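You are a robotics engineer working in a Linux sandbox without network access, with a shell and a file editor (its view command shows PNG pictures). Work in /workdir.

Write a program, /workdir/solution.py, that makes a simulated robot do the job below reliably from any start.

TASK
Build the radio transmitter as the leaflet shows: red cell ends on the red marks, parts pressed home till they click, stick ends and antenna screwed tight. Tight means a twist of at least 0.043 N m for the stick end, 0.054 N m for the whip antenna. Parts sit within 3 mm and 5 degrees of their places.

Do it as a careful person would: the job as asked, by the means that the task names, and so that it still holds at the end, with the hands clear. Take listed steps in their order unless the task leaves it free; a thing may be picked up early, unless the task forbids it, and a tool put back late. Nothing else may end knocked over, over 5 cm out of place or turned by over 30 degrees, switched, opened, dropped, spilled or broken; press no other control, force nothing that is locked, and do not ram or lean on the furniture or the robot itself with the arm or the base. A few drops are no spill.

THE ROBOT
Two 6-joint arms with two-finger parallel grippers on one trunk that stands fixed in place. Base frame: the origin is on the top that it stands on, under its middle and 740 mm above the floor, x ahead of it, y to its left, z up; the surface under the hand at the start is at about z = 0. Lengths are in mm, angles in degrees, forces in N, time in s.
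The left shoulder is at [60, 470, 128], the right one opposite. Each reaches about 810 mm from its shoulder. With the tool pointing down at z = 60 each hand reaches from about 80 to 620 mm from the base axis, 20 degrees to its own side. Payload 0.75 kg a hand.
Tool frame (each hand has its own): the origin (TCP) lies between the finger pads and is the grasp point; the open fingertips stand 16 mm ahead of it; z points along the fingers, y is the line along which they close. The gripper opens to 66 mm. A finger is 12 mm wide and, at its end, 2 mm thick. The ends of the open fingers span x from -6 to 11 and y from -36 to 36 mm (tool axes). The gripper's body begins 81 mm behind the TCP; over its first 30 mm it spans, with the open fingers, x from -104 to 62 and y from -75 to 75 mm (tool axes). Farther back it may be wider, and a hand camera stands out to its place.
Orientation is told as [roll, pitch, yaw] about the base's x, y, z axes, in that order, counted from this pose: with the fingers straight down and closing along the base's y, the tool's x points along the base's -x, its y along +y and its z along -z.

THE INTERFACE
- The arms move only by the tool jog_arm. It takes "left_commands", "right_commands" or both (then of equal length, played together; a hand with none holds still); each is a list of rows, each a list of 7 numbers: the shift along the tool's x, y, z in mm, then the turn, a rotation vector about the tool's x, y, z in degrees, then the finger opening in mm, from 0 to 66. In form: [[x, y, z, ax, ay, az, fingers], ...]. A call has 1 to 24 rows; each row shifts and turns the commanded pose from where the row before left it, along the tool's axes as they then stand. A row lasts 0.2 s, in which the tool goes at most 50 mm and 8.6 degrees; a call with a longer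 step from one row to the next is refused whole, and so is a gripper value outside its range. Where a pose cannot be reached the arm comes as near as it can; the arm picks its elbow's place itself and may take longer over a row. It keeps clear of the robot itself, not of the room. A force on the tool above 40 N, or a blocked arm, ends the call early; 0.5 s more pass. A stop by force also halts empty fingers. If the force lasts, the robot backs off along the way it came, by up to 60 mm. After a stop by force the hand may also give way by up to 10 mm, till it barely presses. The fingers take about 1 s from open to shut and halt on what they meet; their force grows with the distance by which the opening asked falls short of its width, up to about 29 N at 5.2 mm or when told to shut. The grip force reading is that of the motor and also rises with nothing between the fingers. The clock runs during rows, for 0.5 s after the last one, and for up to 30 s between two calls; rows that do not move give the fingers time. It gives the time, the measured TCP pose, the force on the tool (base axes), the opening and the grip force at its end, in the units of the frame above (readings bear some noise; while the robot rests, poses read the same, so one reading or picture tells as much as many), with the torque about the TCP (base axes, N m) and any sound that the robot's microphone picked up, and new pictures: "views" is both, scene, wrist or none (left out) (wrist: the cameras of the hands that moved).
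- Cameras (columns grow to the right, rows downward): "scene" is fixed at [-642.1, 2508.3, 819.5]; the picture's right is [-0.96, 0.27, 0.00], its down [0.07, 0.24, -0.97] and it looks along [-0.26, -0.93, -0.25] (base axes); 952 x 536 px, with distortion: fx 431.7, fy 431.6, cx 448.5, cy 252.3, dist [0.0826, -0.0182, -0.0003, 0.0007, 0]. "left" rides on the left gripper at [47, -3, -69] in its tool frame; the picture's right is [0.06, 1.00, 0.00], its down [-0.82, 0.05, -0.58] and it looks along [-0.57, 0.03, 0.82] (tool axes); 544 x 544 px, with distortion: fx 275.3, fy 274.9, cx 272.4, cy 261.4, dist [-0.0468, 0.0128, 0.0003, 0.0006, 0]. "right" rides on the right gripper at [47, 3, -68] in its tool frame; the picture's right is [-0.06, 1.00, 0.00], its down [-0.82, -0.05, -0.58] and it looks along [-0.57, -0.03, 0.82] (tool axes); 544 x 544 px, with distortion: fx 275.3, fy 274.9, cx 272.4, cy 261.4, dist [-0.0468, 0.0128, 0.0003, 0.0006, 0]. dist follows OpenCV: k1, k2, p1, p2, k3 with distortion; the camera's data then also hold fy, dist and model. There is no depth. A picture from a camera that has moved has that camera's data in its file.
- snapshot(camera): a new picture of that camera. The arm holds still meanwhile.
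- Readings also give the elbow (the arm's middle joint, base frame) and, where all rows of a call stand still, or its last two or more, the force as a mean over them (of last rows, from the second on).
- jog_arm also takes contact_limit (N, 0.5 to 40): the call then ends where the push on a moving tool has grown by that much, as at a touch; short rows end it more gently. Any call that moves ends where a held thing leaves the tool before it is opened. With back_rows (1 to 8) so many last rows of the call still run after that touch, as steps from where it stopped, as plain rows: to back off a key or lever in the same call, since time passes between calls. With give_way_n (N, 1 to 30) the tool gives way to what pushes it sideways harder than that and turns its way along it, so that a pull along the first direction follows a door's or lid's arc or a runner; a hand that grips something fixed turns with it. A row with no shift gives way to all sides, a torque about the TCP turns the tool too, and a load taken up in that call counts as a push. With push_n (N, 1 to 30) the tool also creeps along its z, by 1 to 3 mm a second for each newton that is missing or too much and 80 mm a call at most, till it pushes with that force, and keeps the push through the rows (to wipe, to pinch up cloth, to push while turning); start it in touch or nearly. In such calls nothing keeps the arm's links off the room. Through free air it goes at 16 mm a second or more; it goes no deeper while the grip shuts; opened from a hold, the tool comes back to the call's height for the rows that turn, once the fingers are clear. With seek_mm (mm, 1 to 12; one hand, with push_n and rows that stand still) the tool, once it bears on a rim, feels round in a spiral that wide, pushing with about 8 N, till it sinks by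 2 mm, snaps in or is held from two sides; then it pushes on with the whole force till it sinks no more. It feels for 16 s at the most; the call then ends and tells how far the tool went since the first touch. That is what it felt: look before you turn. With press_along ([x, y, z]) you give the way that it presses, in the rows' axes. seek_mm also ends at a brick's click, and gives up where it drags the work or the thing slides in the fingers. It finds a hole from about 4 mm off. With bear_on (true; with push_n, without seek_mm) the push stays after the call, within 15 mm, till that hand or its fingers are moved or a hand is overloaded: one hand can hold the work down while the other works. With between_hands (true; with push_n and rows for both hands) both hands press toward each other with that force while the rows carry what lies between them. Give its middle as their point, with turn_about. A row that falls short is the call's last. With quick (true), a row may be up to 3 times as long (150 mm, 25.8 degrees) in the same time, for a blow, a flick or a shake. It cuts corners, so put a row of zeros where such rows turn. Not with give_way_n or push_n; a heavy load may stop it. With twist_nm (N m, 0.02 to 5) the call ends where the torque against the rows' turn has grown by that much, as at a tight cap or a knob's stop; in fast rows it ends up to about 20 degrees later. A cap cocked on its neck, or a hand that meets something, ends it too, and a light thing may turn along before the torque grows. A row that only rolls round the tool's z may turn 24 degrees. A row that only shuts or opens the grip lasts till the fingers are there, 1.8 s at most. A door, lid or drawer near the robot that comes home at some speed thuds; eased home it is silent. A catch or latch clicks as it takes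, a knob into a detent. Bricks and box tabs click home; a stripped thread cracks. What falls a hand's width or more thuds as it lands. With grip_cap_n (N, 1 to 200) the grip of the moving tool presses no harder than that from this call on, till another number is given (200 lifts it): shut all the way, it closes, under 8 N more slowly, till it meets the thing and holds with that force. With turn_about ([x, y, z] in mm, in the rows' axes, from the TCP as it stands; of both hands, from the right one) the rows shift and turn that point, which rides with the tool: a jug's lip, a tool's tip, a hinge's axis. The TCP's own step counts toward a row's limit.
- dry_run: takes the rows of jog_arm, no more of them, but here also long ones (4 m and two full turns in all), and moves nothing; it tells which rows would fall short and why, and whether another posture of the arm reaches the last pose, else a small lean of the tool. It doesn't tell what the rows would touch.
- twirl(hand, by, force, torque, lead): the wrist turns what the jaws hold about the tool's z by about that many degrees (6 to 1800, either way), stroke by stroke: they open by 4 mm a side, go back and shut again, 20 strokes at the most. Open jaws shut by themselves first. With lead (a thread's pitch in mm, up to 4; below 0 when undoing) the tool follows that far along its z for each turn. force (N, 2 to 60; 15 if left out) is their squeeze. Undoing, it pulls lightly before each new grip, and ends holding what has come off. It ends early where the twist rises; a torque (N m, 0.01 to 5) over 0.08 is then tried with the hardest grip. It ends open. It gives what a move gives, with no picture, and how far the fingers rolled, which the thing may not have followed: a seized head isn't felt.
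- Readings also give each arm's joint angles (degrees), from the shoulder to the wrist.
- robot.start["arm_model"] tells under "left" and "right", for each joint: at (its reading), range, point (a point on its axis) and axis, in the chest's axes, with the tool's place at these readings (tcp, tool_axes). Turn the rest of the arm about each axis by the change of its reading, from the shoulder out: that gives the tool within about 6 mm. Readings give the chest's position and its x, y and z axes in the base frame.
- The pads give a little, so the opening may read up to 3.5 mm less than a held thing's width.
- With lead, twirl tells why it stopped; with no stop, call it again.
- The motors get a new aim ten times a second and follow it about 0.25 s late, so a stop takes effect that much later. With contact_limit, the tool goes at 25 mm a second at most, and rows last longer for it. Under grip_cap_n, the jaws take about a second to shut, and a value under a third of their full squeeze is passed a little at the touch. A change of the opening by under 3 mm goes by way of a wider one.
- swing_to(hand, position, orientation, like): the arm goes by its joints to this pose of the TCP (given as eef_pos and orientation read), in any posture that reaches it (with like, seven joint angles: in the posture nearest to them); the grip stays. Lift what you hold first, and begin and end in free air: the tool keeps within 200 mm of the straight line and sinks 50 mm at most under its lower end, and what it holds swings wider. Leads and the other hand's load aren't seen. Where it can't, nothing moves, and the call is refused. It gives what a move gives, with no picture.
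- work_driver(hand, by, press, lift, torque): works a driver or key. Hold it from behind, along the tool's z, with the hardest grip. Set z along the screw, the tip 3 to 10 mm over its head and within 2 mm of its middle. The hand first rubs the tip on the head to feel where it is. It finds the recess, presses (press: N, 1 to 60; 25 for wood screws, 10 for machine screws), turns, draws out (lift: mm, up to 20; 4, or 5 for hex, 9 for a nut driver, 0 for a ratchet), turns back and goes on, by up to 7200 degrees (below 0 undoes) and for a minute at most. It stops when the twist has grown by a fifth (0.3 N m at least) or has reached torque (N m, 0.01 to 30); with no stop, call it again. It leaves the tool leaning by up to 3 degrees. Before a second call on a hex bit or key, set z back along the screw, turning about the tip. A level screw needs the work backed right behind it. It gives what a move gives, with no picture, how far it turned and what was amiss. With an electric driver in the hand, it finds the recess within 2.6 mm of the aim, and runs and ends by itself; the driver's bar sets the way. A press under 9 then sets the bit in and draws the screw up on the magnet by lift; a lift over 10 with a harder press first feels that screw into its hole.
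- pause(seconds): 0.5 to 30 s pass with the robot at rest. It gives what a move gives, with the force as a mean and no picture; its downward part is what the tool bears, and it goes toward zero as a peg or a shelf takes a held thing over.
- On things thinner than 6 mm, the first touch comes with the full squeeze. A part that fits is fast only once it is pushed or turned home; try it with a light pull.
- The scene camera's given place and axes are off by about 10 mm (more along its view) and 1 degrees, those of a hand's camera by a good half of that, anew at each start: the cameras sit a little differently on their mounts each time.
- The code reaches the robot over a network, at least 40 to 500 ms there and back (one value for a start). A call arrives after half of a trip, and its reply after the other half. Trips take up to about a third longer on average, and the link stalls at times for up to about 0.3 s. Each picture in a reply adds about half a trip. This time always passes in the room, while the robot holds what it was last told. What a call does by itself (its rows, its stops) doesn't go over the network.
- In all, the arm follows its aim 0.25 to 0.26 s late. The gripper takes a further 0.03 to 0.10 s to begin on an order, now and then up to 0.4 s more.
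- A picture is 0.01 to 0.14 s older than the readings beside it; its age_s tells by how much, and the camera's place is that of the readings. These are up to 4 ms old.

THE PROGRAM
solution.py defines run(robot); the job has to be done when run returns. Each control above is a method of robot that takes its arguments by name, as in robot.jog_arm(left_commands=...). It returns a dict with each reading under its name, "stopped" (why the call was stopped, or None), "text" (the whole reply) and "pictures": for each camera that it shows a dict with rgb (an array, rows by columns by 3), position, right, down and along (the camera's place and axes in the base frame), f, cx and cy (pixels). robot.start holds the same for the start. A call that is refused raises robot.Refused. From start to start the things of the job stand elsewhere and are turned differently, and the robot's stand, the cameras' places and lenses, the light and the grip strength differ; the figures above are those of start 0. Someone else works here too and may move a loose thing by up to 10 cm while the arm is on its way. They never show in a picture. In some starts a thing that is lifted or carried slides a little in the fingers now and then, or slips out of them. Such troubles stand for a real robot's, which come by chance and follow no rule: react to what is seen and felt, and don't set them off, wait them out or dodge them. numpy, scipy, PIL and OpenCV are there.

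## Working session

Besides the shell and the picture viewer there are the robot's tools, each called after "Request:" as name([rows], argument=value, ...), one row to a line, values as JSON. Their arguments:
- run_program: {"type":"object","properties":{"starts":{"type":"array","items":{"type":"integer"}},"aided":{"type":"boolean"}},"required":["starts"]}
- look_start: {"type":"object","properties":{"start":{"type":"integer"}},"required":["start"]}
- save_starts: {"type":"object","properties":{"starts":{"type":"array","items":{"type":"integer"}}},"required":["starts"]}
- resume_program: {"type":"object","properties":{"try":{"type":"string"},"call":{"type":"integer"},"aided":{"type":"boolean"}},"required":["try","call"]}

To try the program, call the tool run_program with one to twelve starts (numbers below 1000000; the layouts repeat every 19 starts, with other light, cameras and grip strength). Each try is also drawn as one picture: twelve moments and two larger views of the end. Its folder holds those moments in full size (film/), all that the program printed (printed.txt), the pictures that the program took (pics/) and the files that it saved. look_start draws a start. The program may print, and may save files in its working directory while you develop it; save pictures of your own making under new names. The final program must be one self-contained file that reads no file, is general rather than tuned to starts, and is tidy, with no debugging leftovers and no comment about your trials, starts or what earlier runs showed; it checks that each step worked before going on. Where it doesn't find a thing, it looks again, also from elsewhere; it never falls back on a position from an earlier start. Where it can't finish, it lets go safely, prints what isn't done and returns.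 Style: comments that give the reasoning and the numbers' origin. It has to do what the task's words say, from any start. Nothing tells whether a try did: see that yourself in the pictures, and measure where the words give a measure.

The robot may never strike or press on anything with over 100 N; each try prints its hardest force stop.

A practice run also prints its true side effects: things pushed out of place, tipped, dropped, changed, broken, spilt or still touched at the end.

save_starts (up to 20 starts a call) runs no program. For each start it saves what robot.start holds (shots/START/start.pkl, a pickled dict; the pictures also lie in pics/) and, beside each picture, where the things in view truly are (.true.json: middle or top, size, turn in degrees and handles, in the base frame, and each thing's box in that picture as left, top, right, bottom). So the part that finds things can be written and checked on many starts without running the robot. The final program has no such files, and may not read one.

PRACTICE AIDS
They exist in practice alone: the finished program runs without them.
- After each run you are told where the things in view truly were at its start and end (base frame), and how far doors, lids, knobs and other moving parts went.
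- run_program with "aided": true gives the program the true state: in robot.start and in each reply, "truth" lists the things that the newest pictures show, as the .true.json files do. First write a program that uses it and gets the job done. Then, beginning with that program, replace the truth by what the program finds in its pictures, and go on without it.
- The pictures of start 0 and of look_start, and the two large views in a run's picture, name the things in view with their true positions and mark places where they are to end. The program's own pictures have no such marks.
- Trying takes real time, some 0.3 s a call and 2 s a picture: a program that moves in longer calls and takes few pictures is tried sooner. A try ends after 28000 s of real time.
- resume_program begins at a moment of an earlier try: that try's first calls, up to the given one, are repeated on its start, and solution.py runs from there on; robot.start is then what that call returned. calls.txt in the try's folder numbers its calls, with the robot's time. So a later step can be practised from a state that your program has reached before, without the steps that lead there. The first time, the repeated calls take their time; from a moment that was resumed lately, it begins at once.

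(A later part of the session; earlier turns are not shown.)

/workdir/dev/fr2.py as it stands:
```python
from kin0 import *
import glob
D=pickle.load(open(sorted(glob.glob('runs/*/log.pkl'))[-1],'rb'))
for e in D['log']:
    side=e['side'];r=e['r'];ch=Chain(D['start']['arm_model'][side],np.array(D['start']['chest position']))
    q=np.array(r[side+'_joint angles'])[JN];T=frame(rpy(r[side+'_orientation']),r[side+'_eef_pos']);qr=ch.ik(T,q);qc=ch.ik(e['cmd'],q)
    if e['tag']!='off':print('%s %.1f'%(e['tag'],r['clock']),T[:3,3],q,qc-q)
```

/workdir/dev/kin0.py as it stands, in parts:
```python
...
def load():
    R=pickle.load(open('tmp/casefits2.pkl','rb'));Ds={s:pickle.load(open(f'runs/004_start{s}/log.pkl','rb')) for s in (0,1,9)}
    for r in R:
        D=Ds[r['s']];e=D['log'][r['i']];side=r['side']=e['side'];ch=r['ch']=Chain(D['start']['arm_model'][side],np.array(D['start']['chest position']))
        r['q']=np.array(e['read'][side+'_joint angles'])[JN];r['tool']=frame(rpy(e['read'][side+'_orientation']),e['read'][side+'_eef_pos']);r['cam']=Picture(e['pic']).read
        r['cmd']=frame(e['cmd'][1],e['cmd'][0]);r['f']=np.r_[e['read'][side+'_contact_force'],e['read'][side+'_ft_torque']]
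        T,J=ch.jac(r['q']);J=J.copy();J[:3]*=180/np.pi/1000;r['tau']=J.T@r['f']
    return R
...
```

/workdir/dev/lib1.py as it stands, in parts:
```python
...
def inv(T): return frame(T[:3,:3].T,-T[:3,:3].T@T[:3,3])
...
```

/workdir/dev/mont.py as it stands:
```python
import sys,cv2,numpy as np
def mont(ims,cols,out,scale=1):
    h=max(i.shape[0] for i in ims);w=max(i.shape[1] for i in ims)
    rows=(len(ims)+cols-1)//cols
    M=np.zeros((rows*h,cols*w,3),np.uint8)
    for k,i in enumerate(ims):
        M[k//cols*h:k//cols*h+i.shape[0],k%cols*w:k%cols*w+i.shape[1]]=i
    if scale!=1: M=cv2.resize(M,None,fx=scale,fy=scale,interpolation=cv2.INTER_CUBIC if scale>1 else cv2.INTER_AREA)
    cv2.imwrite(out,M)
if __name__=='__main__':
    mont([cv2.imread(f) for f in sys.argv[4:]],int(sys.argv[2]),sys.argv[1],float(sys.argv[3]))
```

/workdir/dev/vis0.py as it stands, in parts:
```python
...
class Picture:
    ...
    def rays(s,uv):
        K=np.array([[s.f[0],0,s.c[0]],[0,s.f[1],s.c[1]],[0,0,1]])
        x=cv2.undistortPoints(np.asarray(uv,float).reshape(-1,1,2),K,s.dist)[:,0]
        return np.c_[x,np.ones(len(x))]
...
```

```bash
cd /workdir; python3 dev/fr2.py
```

```text
ramp 5.1 [306.1  40.9  82.7] [59.5 33.7 68.4  1.6 82.2 59.5] [0.19 0.71 0.14 0.24 0.27 0.13]
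wait 5.9 [305.7  41.   82.4] [59.6 33.7 68.4  1.6 82.2 59.5] [0.09 0.71 0.14 0.24 0.27 0.13]
wait 6.7 [305.8  41.2  82.3] [59.6 33.7 68.4  1.6 82.2 59.5] [0.09 0.71 0.14 0.24 0.27 0.13]
wait 7.4 [305.6  41.3  82. ] [59.6 33.7 68.5  1.6 82.2 59.5] [0.09 0.71 0.04 0.24 0.27 0.13]
wait 8.2 [305.5  41.4  81.8] [59.6 33.7 68.5  1.6 82.2 59.5] [0.09 0.71 0.04 0.24 0.27 0.13]
wait 9.0 [305.2  41.2  81.3] [59.6 33.7 68.5  1.6 82.2 59.5] [0.09 0.71 0.04 0.24 0.27 0.13]
wait 9.8 [305.   41.3  81.1] [59.6 33.8 68.6  1.6 82.2 59.5] [ 0.09  0.61 -0.06  0.24  0.27  0.13]
wait 10.5 [304.9  41.4  80.9] [59.6 33.8 68.6  1.6 82.2 59.5] [ 0.09  0.61 -0.06  0.24  0.27  0.13]
wait 11.3 [304.9  41.4  81. ] [59.6 33.8 68.6  1.6 82.2 59.5] [ 0.09  0.61 -0.06  0.24  0.27  0.13]
step 12.1 [304.4  42.4  79.6] [59.6 33.8 68.8  1.6 82.2 59.5] [ 0.13  0.65 -0.22  0.28  0.31  0.17]
step 12.9 [304.3  42.4  79.4] [59.6 33.8 68.9  1.6 82.1 59.5] [ 0.17  0.69 -0.28  0.32  0.45  0.21]
step 13.6 [303.2  42.6  78.2] [59.6 34.  68.9  1.9 82.3 59.5] [ 0.21  0.53 -0.24  0.06  0.29  0.25]
step 14.4 [303.1  42.5  78.1] [59.6 34.  68.8  1.9 82.3 59.5] [ 0.25  0.57 -0.1   0.1   0.33  0.29]
step 15.2 [302.4  42.1  78.1] [59.7 34.  68.9  1.9 82.3 59.6] [ 0.19  0.61 -0.16  0.14  0.37  0.23]
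step 16.0 [300.8  43.8  76.4] [59.8 34.2 68.8  1.9 82.9 59.7] [ 0.13  0.45 -0.02  0.18 -0.19  0.17]
step 16.8 [299.8  42.9  76.3] [59.9 34.2 68.8  1.9 82.8 59.9] [ 0.07  0.49  0.02  0.22 -0.05  0.01]
step 17.5 [299.7  42.9  76.2] [60.  34.2 68.8  1.9 82.8 59.9] [ 0.01  0.53  0.06  0.26 -0.01  0.05]
step 18.3 [299.7  42.4  75.8] [60.  34.2 68.8  1.9 82.7 59.9] [0.05 0.57 0.1  0.3  0.13 0.09]
step 19.1 [298.8  41.9  76. ] [60.1 34.2 68.9  1.9 82.7 60. ] [-0.01  0.61  0.04  0.34  0.17  0.03]
step 19.9 [297.8  41.7  74.8] [60.1 34.4 68.9  2.1 82.8 60.1] [ 0.03  0.45  0.08  0.18  0.11 -0.03]
step 20.7 [297.7  41.8  74.6] [60.1 34.4 68.9  2.1 82.8 60.1] [0.07 0.49 0.12 0.22 0.15 0.01]
step 21.5 [297.6  41.8  74.4] [60.1 34.4 68.9  2.1 82.8 60.1] [0.11 0.53 0.16 0.26 0.19 0.05]
step 22.3 [296.5  42.9  71.9] [60.2 34.7 68.9  2.1 83.1 60.1] [ 0.05  0.27  0.2   0.3  -0.07  0.09]
step 23.1 [296.2  42.8  71.8] [60.2 34.7 68.9  2.1 83.1 60.2] [ 0.09  0.31  0.24  0.34 -0.03  0.03]
step 23.8 [295.3  42.3  71.7] [60.3 34.7 68.9  2.1 83.1 60.3] [ 0.03  0.35  0.28  0.38  0.01 -0.03]
step 24.6 [295.1  42.2  71.6] [60.3 34.8 68.9  2.1 83.1 60.3] [0.07 0.29 0.32 0.42 0.05 0.01]
step 25.4 [294.1  42.2  70.3] [60.4 34.9 68.9  2.4 83.2 60.3] [ 0.01  0.23  0.36  0.16 -0.01  0.05]
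step 26.2 [294.   42.2  70.2] [60.4 34.9 68.9  2.4 83.2 60.3] [0.05 0.27 0.4  0.2  0.03 0.09]
step 27.1 [293.5  42.9  68.9] [60.4 34.9 69.2  2.4 83.1 60.3] [0.09 0.31 0.14 0.24 0.17 0.13]
step 27.8 [293.4  43.1  68.2] [60.4 34.9 69.3  2.4 83.  60.3] [0.13 0.35 0.08 0.28 0.31 0.17]
step 28.7 [292.3  43.5  67.5] [60.4 35.  69.3  2.6 83.2 60.3] [0.17 0.29 0.12 0.12 0.15 0.21]
step 29.4 [292.1  43.7  67.5] [60.4 35.  69.3  2.6 83.3 60.3] [0.21 0.33 0.16 0.16 0.09 0.25]
step 30.2 [292.   43.7  67.4] [60.4 35.  69.3  2.6 83.3 60.3] [0.25 0.37 0.2  0.2  0.13 0.29]
step 31.0 [290.7  43.   67.2] [60.6 35.1 69.3  2.7 83.3 60.5] [0.09 0.31 0.24 0.14 0.17 0.13]
dither12 34.9 [330.2  39.4  92.7] [58.  33.5 66.6 -0.3 80.6 57.9] [-0.11 -0.89  0.14  0.34  0.07 -0.07]
dither12 38.9 [330.3  39.3  98. ] [58.  33.  66.5 -0.2 80.7 58.1] [-0.11 -0.39  0.24  0.24 -0.03 -0.27]
dither12 43.0 [331.5  40.7  90.6] [57.8 33.9 66.3 -0.2 80.9 57.8] [ 0.09 -1.29  0.44  0.24 -0.23  0.03]
dither12 47.0 [329.6  38.7  92.7] [58.  33.6 66.6 -0.1 80.5 58.1] [-0.11 -0.99  0.14  0.14  0.17 -0.27]
dither12 50.9 [331.2  38.5  91.8] [57.9 34.  65.9 -0.1 81.  57.8] [-0.01 -1.39  0.84  0.14 -0.33  0.03]
dither12 54.8 [330.4  39.5  95.9] [57.9 33.1 66.7  0.  80.4 57.8] [-0.01 -0.49  0.04  0.04  0.27  0.03]
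dither24 61.2 [330.5  39.2  95.4] [57.9 33.5 66.1 -0.1 81.  58. ] [-0.01 -0.89  0.64  0.14 -0.33 -0.17]
dither24 67.6 [331.4  39.   96.3] [57.9 33.5 66.1 -0.2 80.9 57.9] [-0.01 -0.89  0.64  0.24 -0.23 -0.07]
dither24 73.9 [330.   38.7  99.2] [58.  33.  66.3 -0.1 80.9 58.1] [-0.11 -0.39  0.44  0.14 -0.23 -0.27]
dither24 80.2 [329.8  40.5  95.7] [57.9 33.3 66.4 -0.1 81.2 58. ] [-0.01 -0.69  0.34  0.14 -0.53 -0.17]
dither24 86.6 [330.5  36.8  98.3] [58.1 33.5 65.6 -0.2 81.1 58.1] [-0.21 -0.89  1.14  0.24 -0.43 -0.27]
dither24 92.9 [330.3  39.5  92.6] [57.9 33.9 65.9  0.  81.3 57.7] [-0.01 -1.29  0.84  0.04 -0.63  0.13]
dither8 96.1 [331.3  38.3  99.8] [57.9 33.3 65.6 -0.1 81.4 57.9] [-0.01 -0.69  1.14  0.14 -0.73 -0.07]
dither8 99.2 [330.9  39.7 101.2] [57.9 32.8 66.3 -0.1 81.1 57.7] [-0.01 -0.19  0.44  0.14 -0.43  0.13]
dither8 102.6 [330.5  41.1  90.4] [57.8 34.1 66.1 -0.1 81.5 57.7] [ 0.09 -1.49  0.64  0.14 -0.83  0.13]
dither8 105.7 [332.3  39.3  93. ] [57.8 34.1 65.5 -0.1 81.5 57.9] [ 0.09 -1.49  1.24  0.14 -0.83 -0.07]
dither8 108.9 [333.3  39.4  97.8] [57.7 33.4 65.9 -0.2 81.  57.8] [ 0.19 -0.79  0.84  0.24 -0.33  0.03]
dither8 112.0 [331.7  41.5  99.6] [57.7 33.  66.2 -0.2 81.4 57.7] [ 0.19 -0.39  0.54  0.24 -0.73  0.13]
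```

```bash
cd /workdir; cat > dev/fing1.py <<'E'
from kin0 import *
from mont import mont
p,Ts=pickle.load(open('tmp/fing.pkl','rb'));ims=[];k=0
for s in (0,1,9):
    D=pickle.load(open(f'runs/004_start{s}/log.pkl','rb'))['log']
    for side in('left','right'):
        es=[e for e in D if e['side']==side];T=Ts[k];k+=1
        pic=Picture(es[3]['pic']);im=(255*(pic.rgb[...,::-1]/255.)**.7).astype(np.uint8)
        for v in range(200,320,20):cv2.line(im,(0,v),(12,v),(0,255,255),1);cv2.line(im,(532,v),(544,v),(0,255,255),1)
        # top boundary of bracket, as plane through the eye
        out=[]
        for u in(60,110,430,480):
            col=pic.rgb[:,u].max(-1).astype(int);v=np.argmax(col[200:]<50)+200
            d=inv(T)[:3,:3]@pic.rays([[u,v]])[0];out.append(round(float(np.degrees(np.arctan2(-d[0],d[2]))),1))
        print(inv(T)[:3,3],out);ims.append(im[130:400])
mont(ims,3,'tmp/a.png')
E
python3 dev/fing1.py
```

```text
[ 35.17   4.05 -53.12] [28.5, 30.6, 46.5, 54.4]
[ 48.83  -2.06 -76.94] [26.4, 49.1, 29.8, 30.9]
[ 36.81  -4.93 -60.74] [33.0, 35.5, 36.4, 43.8]
[ 44.05  -1.27 -64.63] [49.4, 47.8, 43.1, 48.8]
[ 37.21  -4.98 -68.23] [32.6, 33.3, 33.6, 33.2]
[ 43.04   4.23 -75.34] [35.3, 35.2, 34.8, 42.6]
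```

View /workdir/tmp/a.png

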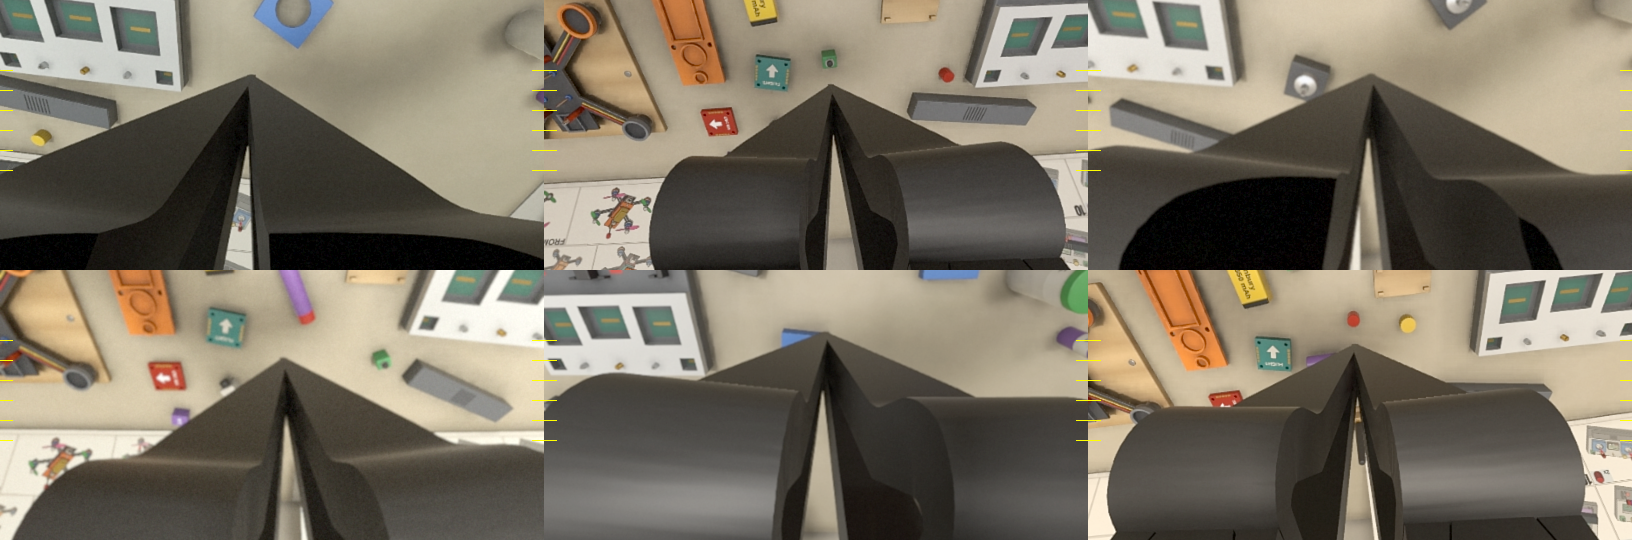

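```bash
cd /workdir; ls; ls dev src runs tmp; wc -l dev/*.py; cat dev/vis0.py
```

```text
dev
pics
runs
shots
solution.py
src
start0
tmp
dev:
ba0.py
case0.py
case1.py
case2.py
case3.py
fing0.py
fing1.py
fr0.py
fr1.py
fr2.py
kin0.py
kin1.py
lib0.py
lib1.py
mont.py
parts0.py
vis0.py

runs:
002_start15
003_start0
004_start0
004_start1
004_start9
005_start0
005_start3
006_start0

src:

tmp:
a.png
b.png
ba0.npy
casefits.pkl
casefits2.pkl
casep.pkl
fing.pkl
   39 dev/ba0.py
   85 dev/case0.py
   24 dev/case1.py
   43 dev/case2.py
    9 dev/case3.py
   47 dev/fing0.py
   16 dev/fing1.py
   13 dev/fr0.py
    6 dev/fr1.py
    7 dev/fr2.py
   51 dev/kin0.py
   66 dev/kin1.py
   29 dev/lib0.py
   62 dev/lib1.py
   11 dev/mont.py
   15 dev/parts0.py
   56 dev/vis0.py
  579 total
import numpy as np, cv2
from scipy.spatial.transform import Rotation
def frame(R=None,p=(0,0,0)):
    T=np.eye(4)
    if R is not None: T[:3,:3]=R
    T[:3,3]=p
    return T
def inv(T): return frame(T[:3,:3].T,-T[:3,:3].T@T[:3,3])
def turn(v): return cv2.Rodrigues(np.radians(np.asarray(v,float)))[0]
def rotvec(R): return Rotation.from_matrix(R[:3,:3]).as_rotvec(degrees=True)
def step(v): return frame(turn(v[3:]),v[:3])
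def gap(A,B):
    D=inv(A)@B
    return np.r_[D[:3,3],rotvec(D)]
def apply(T,P): return np.asarray(P,float)@T[:3,:3].T+T[:3,3]
def flat(x,y,z=0,yaw=0): return frame(turn([0,0,yaw]),(x,y,z))
class Picture:
    def __init__(s,pic):
        s.rgb=pic['rgb'];s.img=cv2.GaussianBlur(s.rgb.astype(np.float32),(0,0),0.7)
        s.f=np.array([pic['f'],pic.get('fy',pic['f'])]);s.c=np.array([pic['cx'],pic['cy']]);s.dist=np.array(pic['dist'],float)
        s.read=frame(Rotation.from_matrix(np.array([pic['right'],pic['down'],pic['along']]).T).as_matrix(),pic['position'])
        s.free=np.ones(s.rgb.shape[:2],np.uint8)
    def project(s,P):
        x=P[...,:2]/np.maximum(P[...,2:],1.0);x=np.clip(x,-2,2)
        k1,k2,p1,p2,k3=s.dist;r2=(x*x).sum(-1,keepdims=True);a,b=x[...,:1],x[...,1:]
        d=x*(1+r2*(k1+r2*(k2+r2*k3)))+np.concatenate([2*p1*a*b+p2*(r2+2*a*a),p1*(r2+2*b*b)+2*p2*a*b],-1)
        return d*s.f+s.c
    def rays(s,uv):
        K=np.array([[s.f[0],0,s.c[0]],[0,s.f[1],s.c[1]],[0,0,1]])
        x=cv2.undistortPoints(np.asarray(uv,float).reshape(-1,1,2),K,s.dist)[:,0]
        return np.c_[x,np.ones(len(x))]
    def sample(s,uv,img=None):
        uv=uv.astype(np.float32)
        return cv2.remap(s.img if img is None else img,uv[...,0],uv[...,1],cv2.INTER_LINEAR,borderMode=cv2.BORDER_REPLICATE)
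    def sees(s,uv,m=3):
        h,w=s.free.shape;ok=(uv[...,0]>m)&(uv[...,0]<w-1-m)&(uv[...,1]>m)&(uv[...,1]<h-1-m)
        return ok&(s.free[np.clip(uv[...,1],0,h-1).astype(int),np.clip(uv[...,0],0,w-1).astype(int)]>0)
def find_edges(pic,uv,n,sign,reach):
    """offset along n to best edge; returns offset, strength"""
    s=np.arange(-reach-1.5,reach+1.6,0.5);t=np.c_[-n[:,1],n[:,0]]
    g=uv[:,None]+s[None,:,None]*n[:,None]
    prof=sum(pic.sample(g+k*t[:,None]) for k in (-1.2,0,1.2))/3
    d=prof[:,4:]-prof[:,:-4];s=s[2:-2]
    mag=np.sqrt((d*d).mean(-1));mag=np.where(sign[:,None]*d.sum(-1)<0,0,mag)
    lum=(prof[:,4:]+prof[:,:-4]).mean(-1)/2
    rel=mag/(lum+25)
    pk=(mag[:,1:-1]>=mag[:,:-2])&(mag[:,1:-1]>mag[:,2:])
    sc=np.where(pk,np.minimum(rel[:,1:-1],0.35)*np.exp(-0.5*(s[1:-1]/(0.8*reach))**2),0)
    k=sc.argmax(1)+1;i=np.arange(len(uv));a,b,c=mag[i,k-1],mag[i,k],mag[i,k+1]
    off=s[k]+0.25*(a-c)/np.minimum(a-2*b+c,-1e-6)
    return off,np.where(sc[i,k-1]>0,rel[i,k],0)
def blocked(boxes,eye,P,eps=0.4):
    d=P-eye;L=np.linalg.norm(d,axis=1);d=d/L[:,None];d=np.where(np.abs(d)<1e-9,1e-9,d)
    a=(boxes[None,:,0]-eye)/d[:,None];b=(boxes[None,:,1]-eye)/d[:,None]
    t0=np.minimum(a,b).max(-1);t1=np.maximum(a,b).min(-1)
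    return ((t1>t0+0.05)&(t0<L[:,None]-eps)&(t1>0)).any(1)
```

```bash
cd /workdir; cat dev/lib1.py; cat dev/kin0.py; cat dev/kin1.py; cat solution.py | head -80
```

```text
import numpy as np, cv2, pickle, time
from scipy.spatial.transform import Rotation as Rot
R0=np.diag([-1.,1,-1])
def rpy(o): return Rot.from_euler('xyz',o,degrees=True).as_matrix()@R0
def to_rpy(R): return Rot.from_matrix(R@R0).as_euler('xyz',degrees=True)
class Arm:
    def __init__(s,robot,side):
        s.robot=robot;s.side=side;s.read(robot.start)
        s.cp=s.p.copy();s.cR=s.R.copy();s.g=66
    def read(s,r):
        s.r=r;s.p=np.array(r[s.side+'_eef_pos']);s.R=rpy(r[s.side+'_orientation'])
        s.f=np.array(r[s.side+'_contact_force']);s.w=r[s.side+'_width'];s.q=r[s.side+'_joint angles']
    def rows(s,p,R,step=40,astep=8):
        d=np.array(p,float)-s.cp; rv=Rot.from_matrix(s.cR.T@R).as_rotvec(degrees=True)
        n=int(max(1,np.ceil(np.linalg.norm(d)/step),np.ceil(np.linalg.norm(rv)/astep)))
        out=[];Rk=s.cR.copy();dR=Rot.from_rotvec(rv/n,degrees=True).as_matrix()
        for k in range(n):
            out.append([*map(float,Rk.T@d/n),*map(float,rv/n),float(s.g)]);Rk=Rk@dR
        return out
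    def go(s,p,R=None,step=40,hold=1,**kw):
        R=s.cR if R is None else R
        rows=s.rows(p,R,step)+[[0,0,0,0,0,0,float(s.g)]]*hold
        for i in range(0,len(rows),24):
            t=time.time()
            r=s.robot.jog_arm(**{s.side+'_commands':rows[i:i+24]},**kw)
            s.read(r)
        s.cp=np.array(p,float);s.cR=R
        0 and print(s.side,'cmd',np.round(s.cp,1),np.round(to_rpy(R),1),'got',s.p,r[s.side+'_orientation'],'f',s.f,'w',s.w,'stop',r['stopped'],'t',r['clock'],'real %.1f'%(time.time()-t))
        return r
import numpy as np, cv2
from scipy.spatial.transform import Rotation
def frame(R=None,p=(0,0,0)):
    T=np.eye(4)
    if R is not None: T[:3,:3]=R
    T[:3,3]=p
    return T
def inv(T): return frame(T[:3,:3].T,-T[:3,:3].T@T[:3,3])
def turn(v): return cv2.Rodrigues(np.radians(np.asarray(v,float)))[0]
def rotvec(R): return Rotation.from_matrix(R[:3,:3]).as_rotvec(degrees=True)
def step(v): return frame(turn(v[3:]),v[:3])
def gap(A,B):
    D=inv(A)@B
    return np.r_[D[:3,3],rotvec(D)]
def apply(T,P): return np.asarray(P,float)@T[:3,:3].T+T[:3,3]
def flat(x,y,z=0,yaw=0): return frame(turn([0,0,yaw]),(x,y,z))
JN=[0,1,3,4,5,6]
class Chain:
    def __init__(s,m,chest):
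        s.q0=np.array(m['at'])[JN];s.pt=np.array(m['point'])[JN]+chest;s.ax=np.array(m['axis'])[JN];s.ax/=np.linalg.norm(s.ax,axis=1)[:,None]
        s.T0=frame(Rotation.from_matrix(np.array(m['tool_axes']).T).as_matrix(),np.array(m['tcp'])+chest)
    def fk(s,q):
        T=np.eye(4);pts=[];axs=[]
        for p,a,d in zip(s.pt,s.ax,q-s.q0):
            pts.append(apply(T,p));axs.append(T[:3,:3]@a);R=turn(a*d);T=T@frame(R,p-R@p)
        return T@s.T0,np.array(pts),np.array(axs)
    def jac(s,q):
        T,p,a=s.fk(q);return T,np.c_[np.cross(a,T[:3,3]-p)*np.pi/180,a].T
    def ik(s,T,q):
        q=q.copy()
        for i in range(8):
            C,J=s.jac(q);e=np.r_[T[:3,3]-C[:3,3],rotvec(T[:3,:3]@C[:3,:3].T)];q+=np.linalg.solve(J.T@J+1e-4*np.eye(6),J.T@e)
        return q
import sys;sys.path.insert(0,'/workdir/dev')
from vis0 import *
import pickle
from scipy.optimize import least_squares
np.set_printoptions(precision=2,suppress=True,linewidth=170)
JN=[0,1,3,4,5,6]
def rpy(o): return Rotation.from_euler('xyz',o,degrees=True).as_matrix()@np.diag([-1.,1,-1])
class Chain:
    def __init__(s,m,chest):
        s.q0=np.array(m['at'])[JN];s.pt=np.array(m['point'])[JN]+chest;s.ax=np.array(m['axis'])[JN];s.ax/=np.linalg.norm(s.ax,axis=1)[:,None]
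        s.T0=frame(Rotation.from_matrix(np.array(m['tool_axes']).T).as_matrix(),np.array(m['tcp'])+chest)
    def fk(s,q):
        T=np.eye(4);pts=[];axs=[]
        for p,a,d in zip(s.pt,s.ax,q-s.q0):
            pts.append(apply(T,p));axs.append(T[:3,:3]@a);R=turn(a*d);T=T@frame(R,p-R@p)
        return T@s.T0,np.array(pts),np.array(axs)
    def jac(s,q):
        T,p,a=s.fk(q);return T,np.c_[np.cross(a,T[:3,3]-p)*np.pi/180,a].T
    def ik(s,T,q):
        q=q.copy()
        for i in range(8):
            C,J=s.jac(q);e=np.r_[T[:3,3]-C[:3,3],rotvec(T[:3,:3]@C[:3,:3].T)];q+=np.linalg.solve(J.T@J+1e-4*np.eye(6),J.T@e)
        return q
def load():
    R=pickle.load(open('tmp/casefits2.pkl','rb'));Ds={s:pickle.load(open(f'runs/004_start{s}/log.pkl','rb')) for s in (0,1,9)}
    for r in R:
        D=Ds[r['s']];e=D['log'][r['i']];side=r['side']=e['side'];ch=r['ch']=Chain(D['start']['arm_model'][side],np.array(D['start']['chest position']))
        r['q']=np.array(e['read'][side+'_joint angles'])[JN];r['tool']=frame(rpy(e['read'][side+'_orientation']),e['read'][side+'_eef_pos']);r['cam']=Picture(e['pic']).read
        r['cmd']=frame(e['cmd'][1],e['cmd'][0]);r['f']=np.r_[e['read'][side+'_contact_force'],e['read'][side+'_ft_torque']]
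        T,J=ch.jac(r['q']);J=J.copy();J[:3]*=180/np.pi/1000;r['tau']=J.T@r['f']
    return R
if __name__=='__main__':
    R=load()
    print('fk err',np.abs([gap(r['ch'].fk(r['q'])[0],r['tool']) for r in R]).max(0))
    print('cam in tool',np.std([gap(r['tool'],r['cam']) for r in R if r['side']=='left' and r['s']==0],0))
    for s in (0,1,9):
      for side in('left','right'):
        S=[r for r in R if r['s']==s and r['side']==side]
        def res(x,full=False):
            out=[]
            for r in S:
                ch=r['ch'];T=ch.fk(r['q']+x[:6])[0]@inv(ch.fk(r['q'])[0])@r['cam']@step(x[6:12])
                g=gap(r['Tc']@step([0,0,x[12],0,0,0]),T@r['T']);
                Tt=r['Tc']@step([0,0,x[12],0,0,0])@inv(r['T'])
                out.append(np.r_[Tt[:3,3]-T[:3,3],rotvec(Tt[:3,:3]@T[:3,:3].T)])
            out=np.array(out)
            return out if full else np.r_[(out*[1,1,1,4,4,4]).ravel(),x*.1]
        o=least_squares(res,np.zeros(13));print(s,side,o.x,'\n   rms',res(o.x,True).std(0))
        if s==0 and side=='left':
            for r,e in zip(S,res(o.x,True)):
                print(r['q'].round(0),e,r['ch'].ik(r['cmd'],r['q'])-r['q'],r['tau'])
from kin0 import *
R=load()
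groups=sorted({(r['s'],r['side']) for r in R})
def feats(r):
    ch=r['ch'];T,p,a=ch.fk(r['q']);cam=r['cam']
    tw=np.c_[np.cross(a,cam[:3,3]-p)*np.pi/180,a]  # per joint twist at camera
    g=np.array([0,0,-1.])
    def tq(j,x): return np.dot(np.cross(x-p[j],g),a[j])/300
    F={}
    for j in range(6): F['own',f'off{j}']=tw[j]
    for k in range(3):
        F['own',f'ct{k}']=np.r_[cam[:3,k],0,0,0];F['own',f'cr{k}']=np.r_[0,0,0,cam[:3,k]]
    el,wr,tool=p[2],p[4],T[:3,3]
    F['sh','s1e']=tw[1]*tq(1,el);F['sh','s1w']=tw[1]*tq(1,wr);F['sh','s2w']=tw[2]*tq(2,wr)
    F['sh','s4t']=tw[4]*tq(4,tool);F['sh','s3t']=tw[3]*tq(3,tool);F['sh','s4c']=tw[4]*tq(4,cam[:3,3]);F['sh','s3c']=tw[3]*tq(3,cam[:3,3])
    F['sh','z']=np.r_[0,0,-1,0,0,0]
    for k in range(3): F['base',f'bt{k}']=np.r_[np.eye(3)[k],0,0,0]
    for k in range(2): F['base',f'br{k}']=np.r_[np.cross(np.eye(3)[k],cam[:3,3]-p[0])*np.pi/180,np.eye(3)[k]]
    F['len','l1']=np.r_[(el-p[1])/306,0,0,0];F['len','l2']=np.r_[(wr-el)/300,0,0,0]
    for j in (0,1,2,4): F['gain',f'g{j}']=tw[j]*(r['q'][j]-[55,25,70,0,90,0][j])/30
    F['gain','g5']=tw[5]*r['q'][5]/90
    for j in range(6): F['fr',f'fr{j}']=tw[j]*np.clip(r['tau'][j]/[.4,.8,1,.15,.6,.03][j],-1,1)
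    c=r['Tc'][:3,3]
    F['case','cx']=np.r_[-1,0,0,0,0,0];F['case','cy']=np.r_[0,-1,0,0,0,0];F['case','cyaw']=-np.r_[np.cross([0,0,1],cam[:3,3]-c)*np.pi/180,0,0,1]
    F['m','ycase']=np.r_[-r['Tc'][:3,1],0,0,0];F['m','scale']=np.r_[-(cam[:3,3]-c-[0,0,24])/100,0,0,0]
    for j in range(6):
        F['har',f'hs{j}']=tw[j]*np.sin(np.radians(r['q'][j]));F['har',f'hc{j}']=tw[j]*np.cos(np.radians(r['q'][j]))
        F['har2',f'h2s{j}']=tw[j]*np.sin(2*np.radians(r['q'][j]));F['har2',f'h2c{j}']=tw[j]*np.cos(2*np.radians(r['q'][j]))
    return F
def run(prior,show=False):
    x={};
    W=np.array([1,1,1,4,4,4.])
    names={}
    rows=[]
    for r in R:
        F=feats(r);row={}
        for (kind,n),v in F.items():
            if kind not in prior: continue
            key=(kind,n)+((r['s'],r['side']) if kind in('own','base','len','gain','har','har2') or (kind=='sh' and prior.get('shown')) and n!='z' else (r['s'],) if kind=='case' else ())
            row[names.setdefault(key,len(names))]=v
        rows.append(row)
    A=np.zeros((len(R),6,len(names)))
    for i,row in enumerate(rows):
        for k,v in row.items():A[i,:,k]=v
    sig=np.array([prior[k[0]] if k[0]!='own' else {'of':2.5,'ct':4,'cr':.6}[k[1][:2]] for k in names]);sig[[i for k,i in names.items() if k[1]=='z']]=20
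    xx=np.zeros(len(names))
    for it in range(3):
        e=[]
        for i,r in enumerate(R):
            # nonlinear in joint offsets
            dq=np.array([xx[names[('own',f'off{j}',r['s'],r['side'])]] for j in range(6)]);ch=r['ch']
            T=ch.fk(r['q']+dq)[0]@inv(ch.fk(r['q'])[0])@r['cam'];x2=xx.copy()
            for j in range(6): x2[names[('own',f'off{j}',r['s'],r['side'])]]=0
            Tt=r['Tc']@inv(r['T']);e.append(np.r_[Tt[:3,3]-T[:3,3],rotvec(Tt[:3,:3]@T[:3,:3].T)]-A[i]@x2)
        e=np.array(e);M=(A*W[None,:,None]).reshape(-1,len(names))/.4
        xx+=np.linalg.solve(M.T@M+np.diag(1/sig**2),M.T@(e*W).ravel()/.4-xx/sig**2)
    # residual at the case (what matters)
    e2=np.array([np.r_[ee[:3]+np.cross(np.radians(ee[3:]),r['Tc'][:3,3]-r['cam'][:3,3]),ee[3:]] for ee,r in zip(e,R)])
    print(list(prior),'rms',e.std(0),e2.std(0)[:3])
    if show:
        print({k[1]:round(float(xx[i]),2) for k,i in names.items() if len(k)==2})
        for g in groups: print(g,' '.join('%s %.2f'%(k[1],xx[i]) for k,i in names.items() if k[2:]==g))

run(dict(own=1,case=.3,sh=2,m=5),True)
for k,v in dict(base=2,len=2,gain=.5,fr=.3,har=.5,har2=.3,shown=1).items(): run(dict(own=1,case=.3,sh=2,m=5,**{k:v}))
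run(dict(own=1,case=.3,sh=2,m=5,base=1,len=1,gain=.3,fr=.3),True)
import numpy as np, cv2, pickle, time
from scipy.spatial.transform import Rotation as Rot
R0=np.diag([-1.,1,-1])
def rpy(o): return Rot.from_euler('xyz',o,degrees=True).as_matrix()@R0
def to_rpy(R): return Rot.from_matrix(R@R0).as_euler('xyz',degrees=True)
class Arm:
    def __init__(s,robot,side):
        s.robot=robot;s.side=side;s.read(robot.start)
        s.cp=s.p.copy();s.cR=s.R.copy();s.g=66
    def read(s,r):
        s.r=r;s.p=np.array(r[s.side+'_eef_pos']);s.R=rpy(r[s.side+'_orientation'])
        s.f=np.array(r[s.side+'_contact_force']);s.w=r[s.side+'_width'];s.q=r[s.side+'_joint angles']
    def rows(s,p,R,step=40,astep=8):
        d=np.array(p,float)-s.cp; rv=Rot.from_matrix(s.cR.T@R).as_rotvec(degrees=True)
        n=int(max(1,np.ceil(np.linalg.norm(d)/step),np.ceil(np.linalg.norm(rv)/astep)))
        out=[];Rk=s.cR.copy();dR=Rot.from_rotvec(rv/n,degrees=True).as_matrix()
        for k in range(n):
            out.append([*map(float,Rk.T@d/n),*map(float,rv/n),float(s.g)]);Rk=Rk@dR
        return out
    def go(s,p,R=None,step=40,hold=1,**kw):
        R=s.cR if R is None else R
        rows=s.rows(p,R,step)+[[0,0,0,0,0,0,float(s.g)]]*hold
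        for i in range(0,len(rows),24):
            t=time.time()
            r=s.robot.jog_arm(**{s.side+'_commands':rows[i:i+24]},**kw)
            s.read(r)
        s.cp=np.array(p,float);s.cR=R
        0 and print(s.side,'cmd',np.round(s.cp,1),np.round(to_rpy(R),1),'got',s.p,r[s.side+'_orientation'],'f',s.f,'w',s.w,'stop',r['stopped'],'t',r['clock'],'real %.1f'%(time.time()-t))
        return r
import numpy as np, cv2
from scipy.spatial.transform import Rotation
def frame(R=None,p=(0,0,0)):
    T=np.eye(4)
    if R is not None: T[:3,:3]=R
    T[:3,3]=p
    return T
def inv(T): return frame(T[:3,:3].T,-T[:3,:3].T@T[:3,3])
def turn(v): return cv2.Rodrigues(np.radians(np.asarray(v,float)))[0]
def rotvec(R): return Rotation.from_matrix(R[:3,:3]).as_rotvec(degrees=True)
def step(v): return frame(turn(v[3:]),v[:3])
def gap(A,B):
    D=inv(A)@B
    return np.r_[D[:3,3],rotvec(D)]
def apply(T,P): return np.asarray(P,float)@T[:3,:3].T+T[:3,3]
def flat(x,y,z=0,yaw=0): return frame(turn([0,0,yaw]),(x,y,z))
JN=[0,1,3,4,5,6]
class Chain:
    def __init__(s,m,chest):
        s.q0=np.array(m['at'])[JN];s.pt=np.array(m['point'])[JN]+chest;s.ax=np.array(m['axis'])[JN];s.ax/=np.linalg.norm(s.ax,axis=1)[:,None]
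        s.T0=frame(Rotation.from_matrix(np.array(m['tool_axes']).T).as_matrix(),np.array(m['tcp'])+chest)
    def fk(s,q):
        T=np.eye(4);pts=[];axs=[]
        for p,a,d in zip(s.pt,s.ax,q-s.q0):
            pts.append(apply(T,p));axs.append(T[:3,:3]@a);R=turn(a*d);T=T@frame(R,p-R@p)
        return T@s.T0,np.array(pts),np.array(axs)
    def jac(s,q):
        T,p,a=s.fk(q);return T,np.c_[np.cross(a,T[:3,3]-p)*np.pi/180,a].T
    def ik(s,T,q):
        q=q.copy()
        for i in range(8):
            C,J=s.jac(q);e=np.r_[T[:3,3]-C[:3,3],rotvec(T[:3,:3]@C[:3,:3].T)];q+=np.linalg.solve(J.T@J+1e-4*np.eye(6),J.T@e)
        return q
def run(robot):
    a=Arm(robot,'left');side='left';ch=Chain(robot.start['arm_model'][side],np.array(robot.start['chest position']));log=[]
    Arm(robot,'right').go([250,-330,250])
    def play(Ts,tag):
        rows=[];C=frame(a.cR,a.cp)
        for T in Ts: rows.append([*map(float,gap(C,T)),66.]);C=T
        a.cR,a.cp=C[:3,:3],C[:3,3];r=robot.jog_arm(left_commands=rows);a.read(r)
        log.append(dict(side=side,cmd=C,tag=tag,r={k:v for k,v in r.items() if k!='pictures'}))
    a.go([330,40,100],rpy([0,0,0]));q=ch.ik(frame(a.cR,a.cp),np.array(a.q)[JN]);s=np.array([1,1,1,1,1,1.])
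    F=lambda q:ch.fk(q)[0]
    play([F(q+s*k*.3) for k in range(1,7)],'ramp');q=q+s*1.8
    for k in range(8):play([F(q)],'wait')
    for k in range(25):q=q+s*.04;play([F(q)],'step')
    q=q-s*2.8
    amp=np.array([.35,1.4,.8,.5,.6,.4]);rng=np.random.default_rng(0)
    for n,per in((12,1),(24,2),(8,1)):
      for k in range(6):
        play([F(q+rng.choice([-1,1],6)*amp*1.2)]*2,'off')
```

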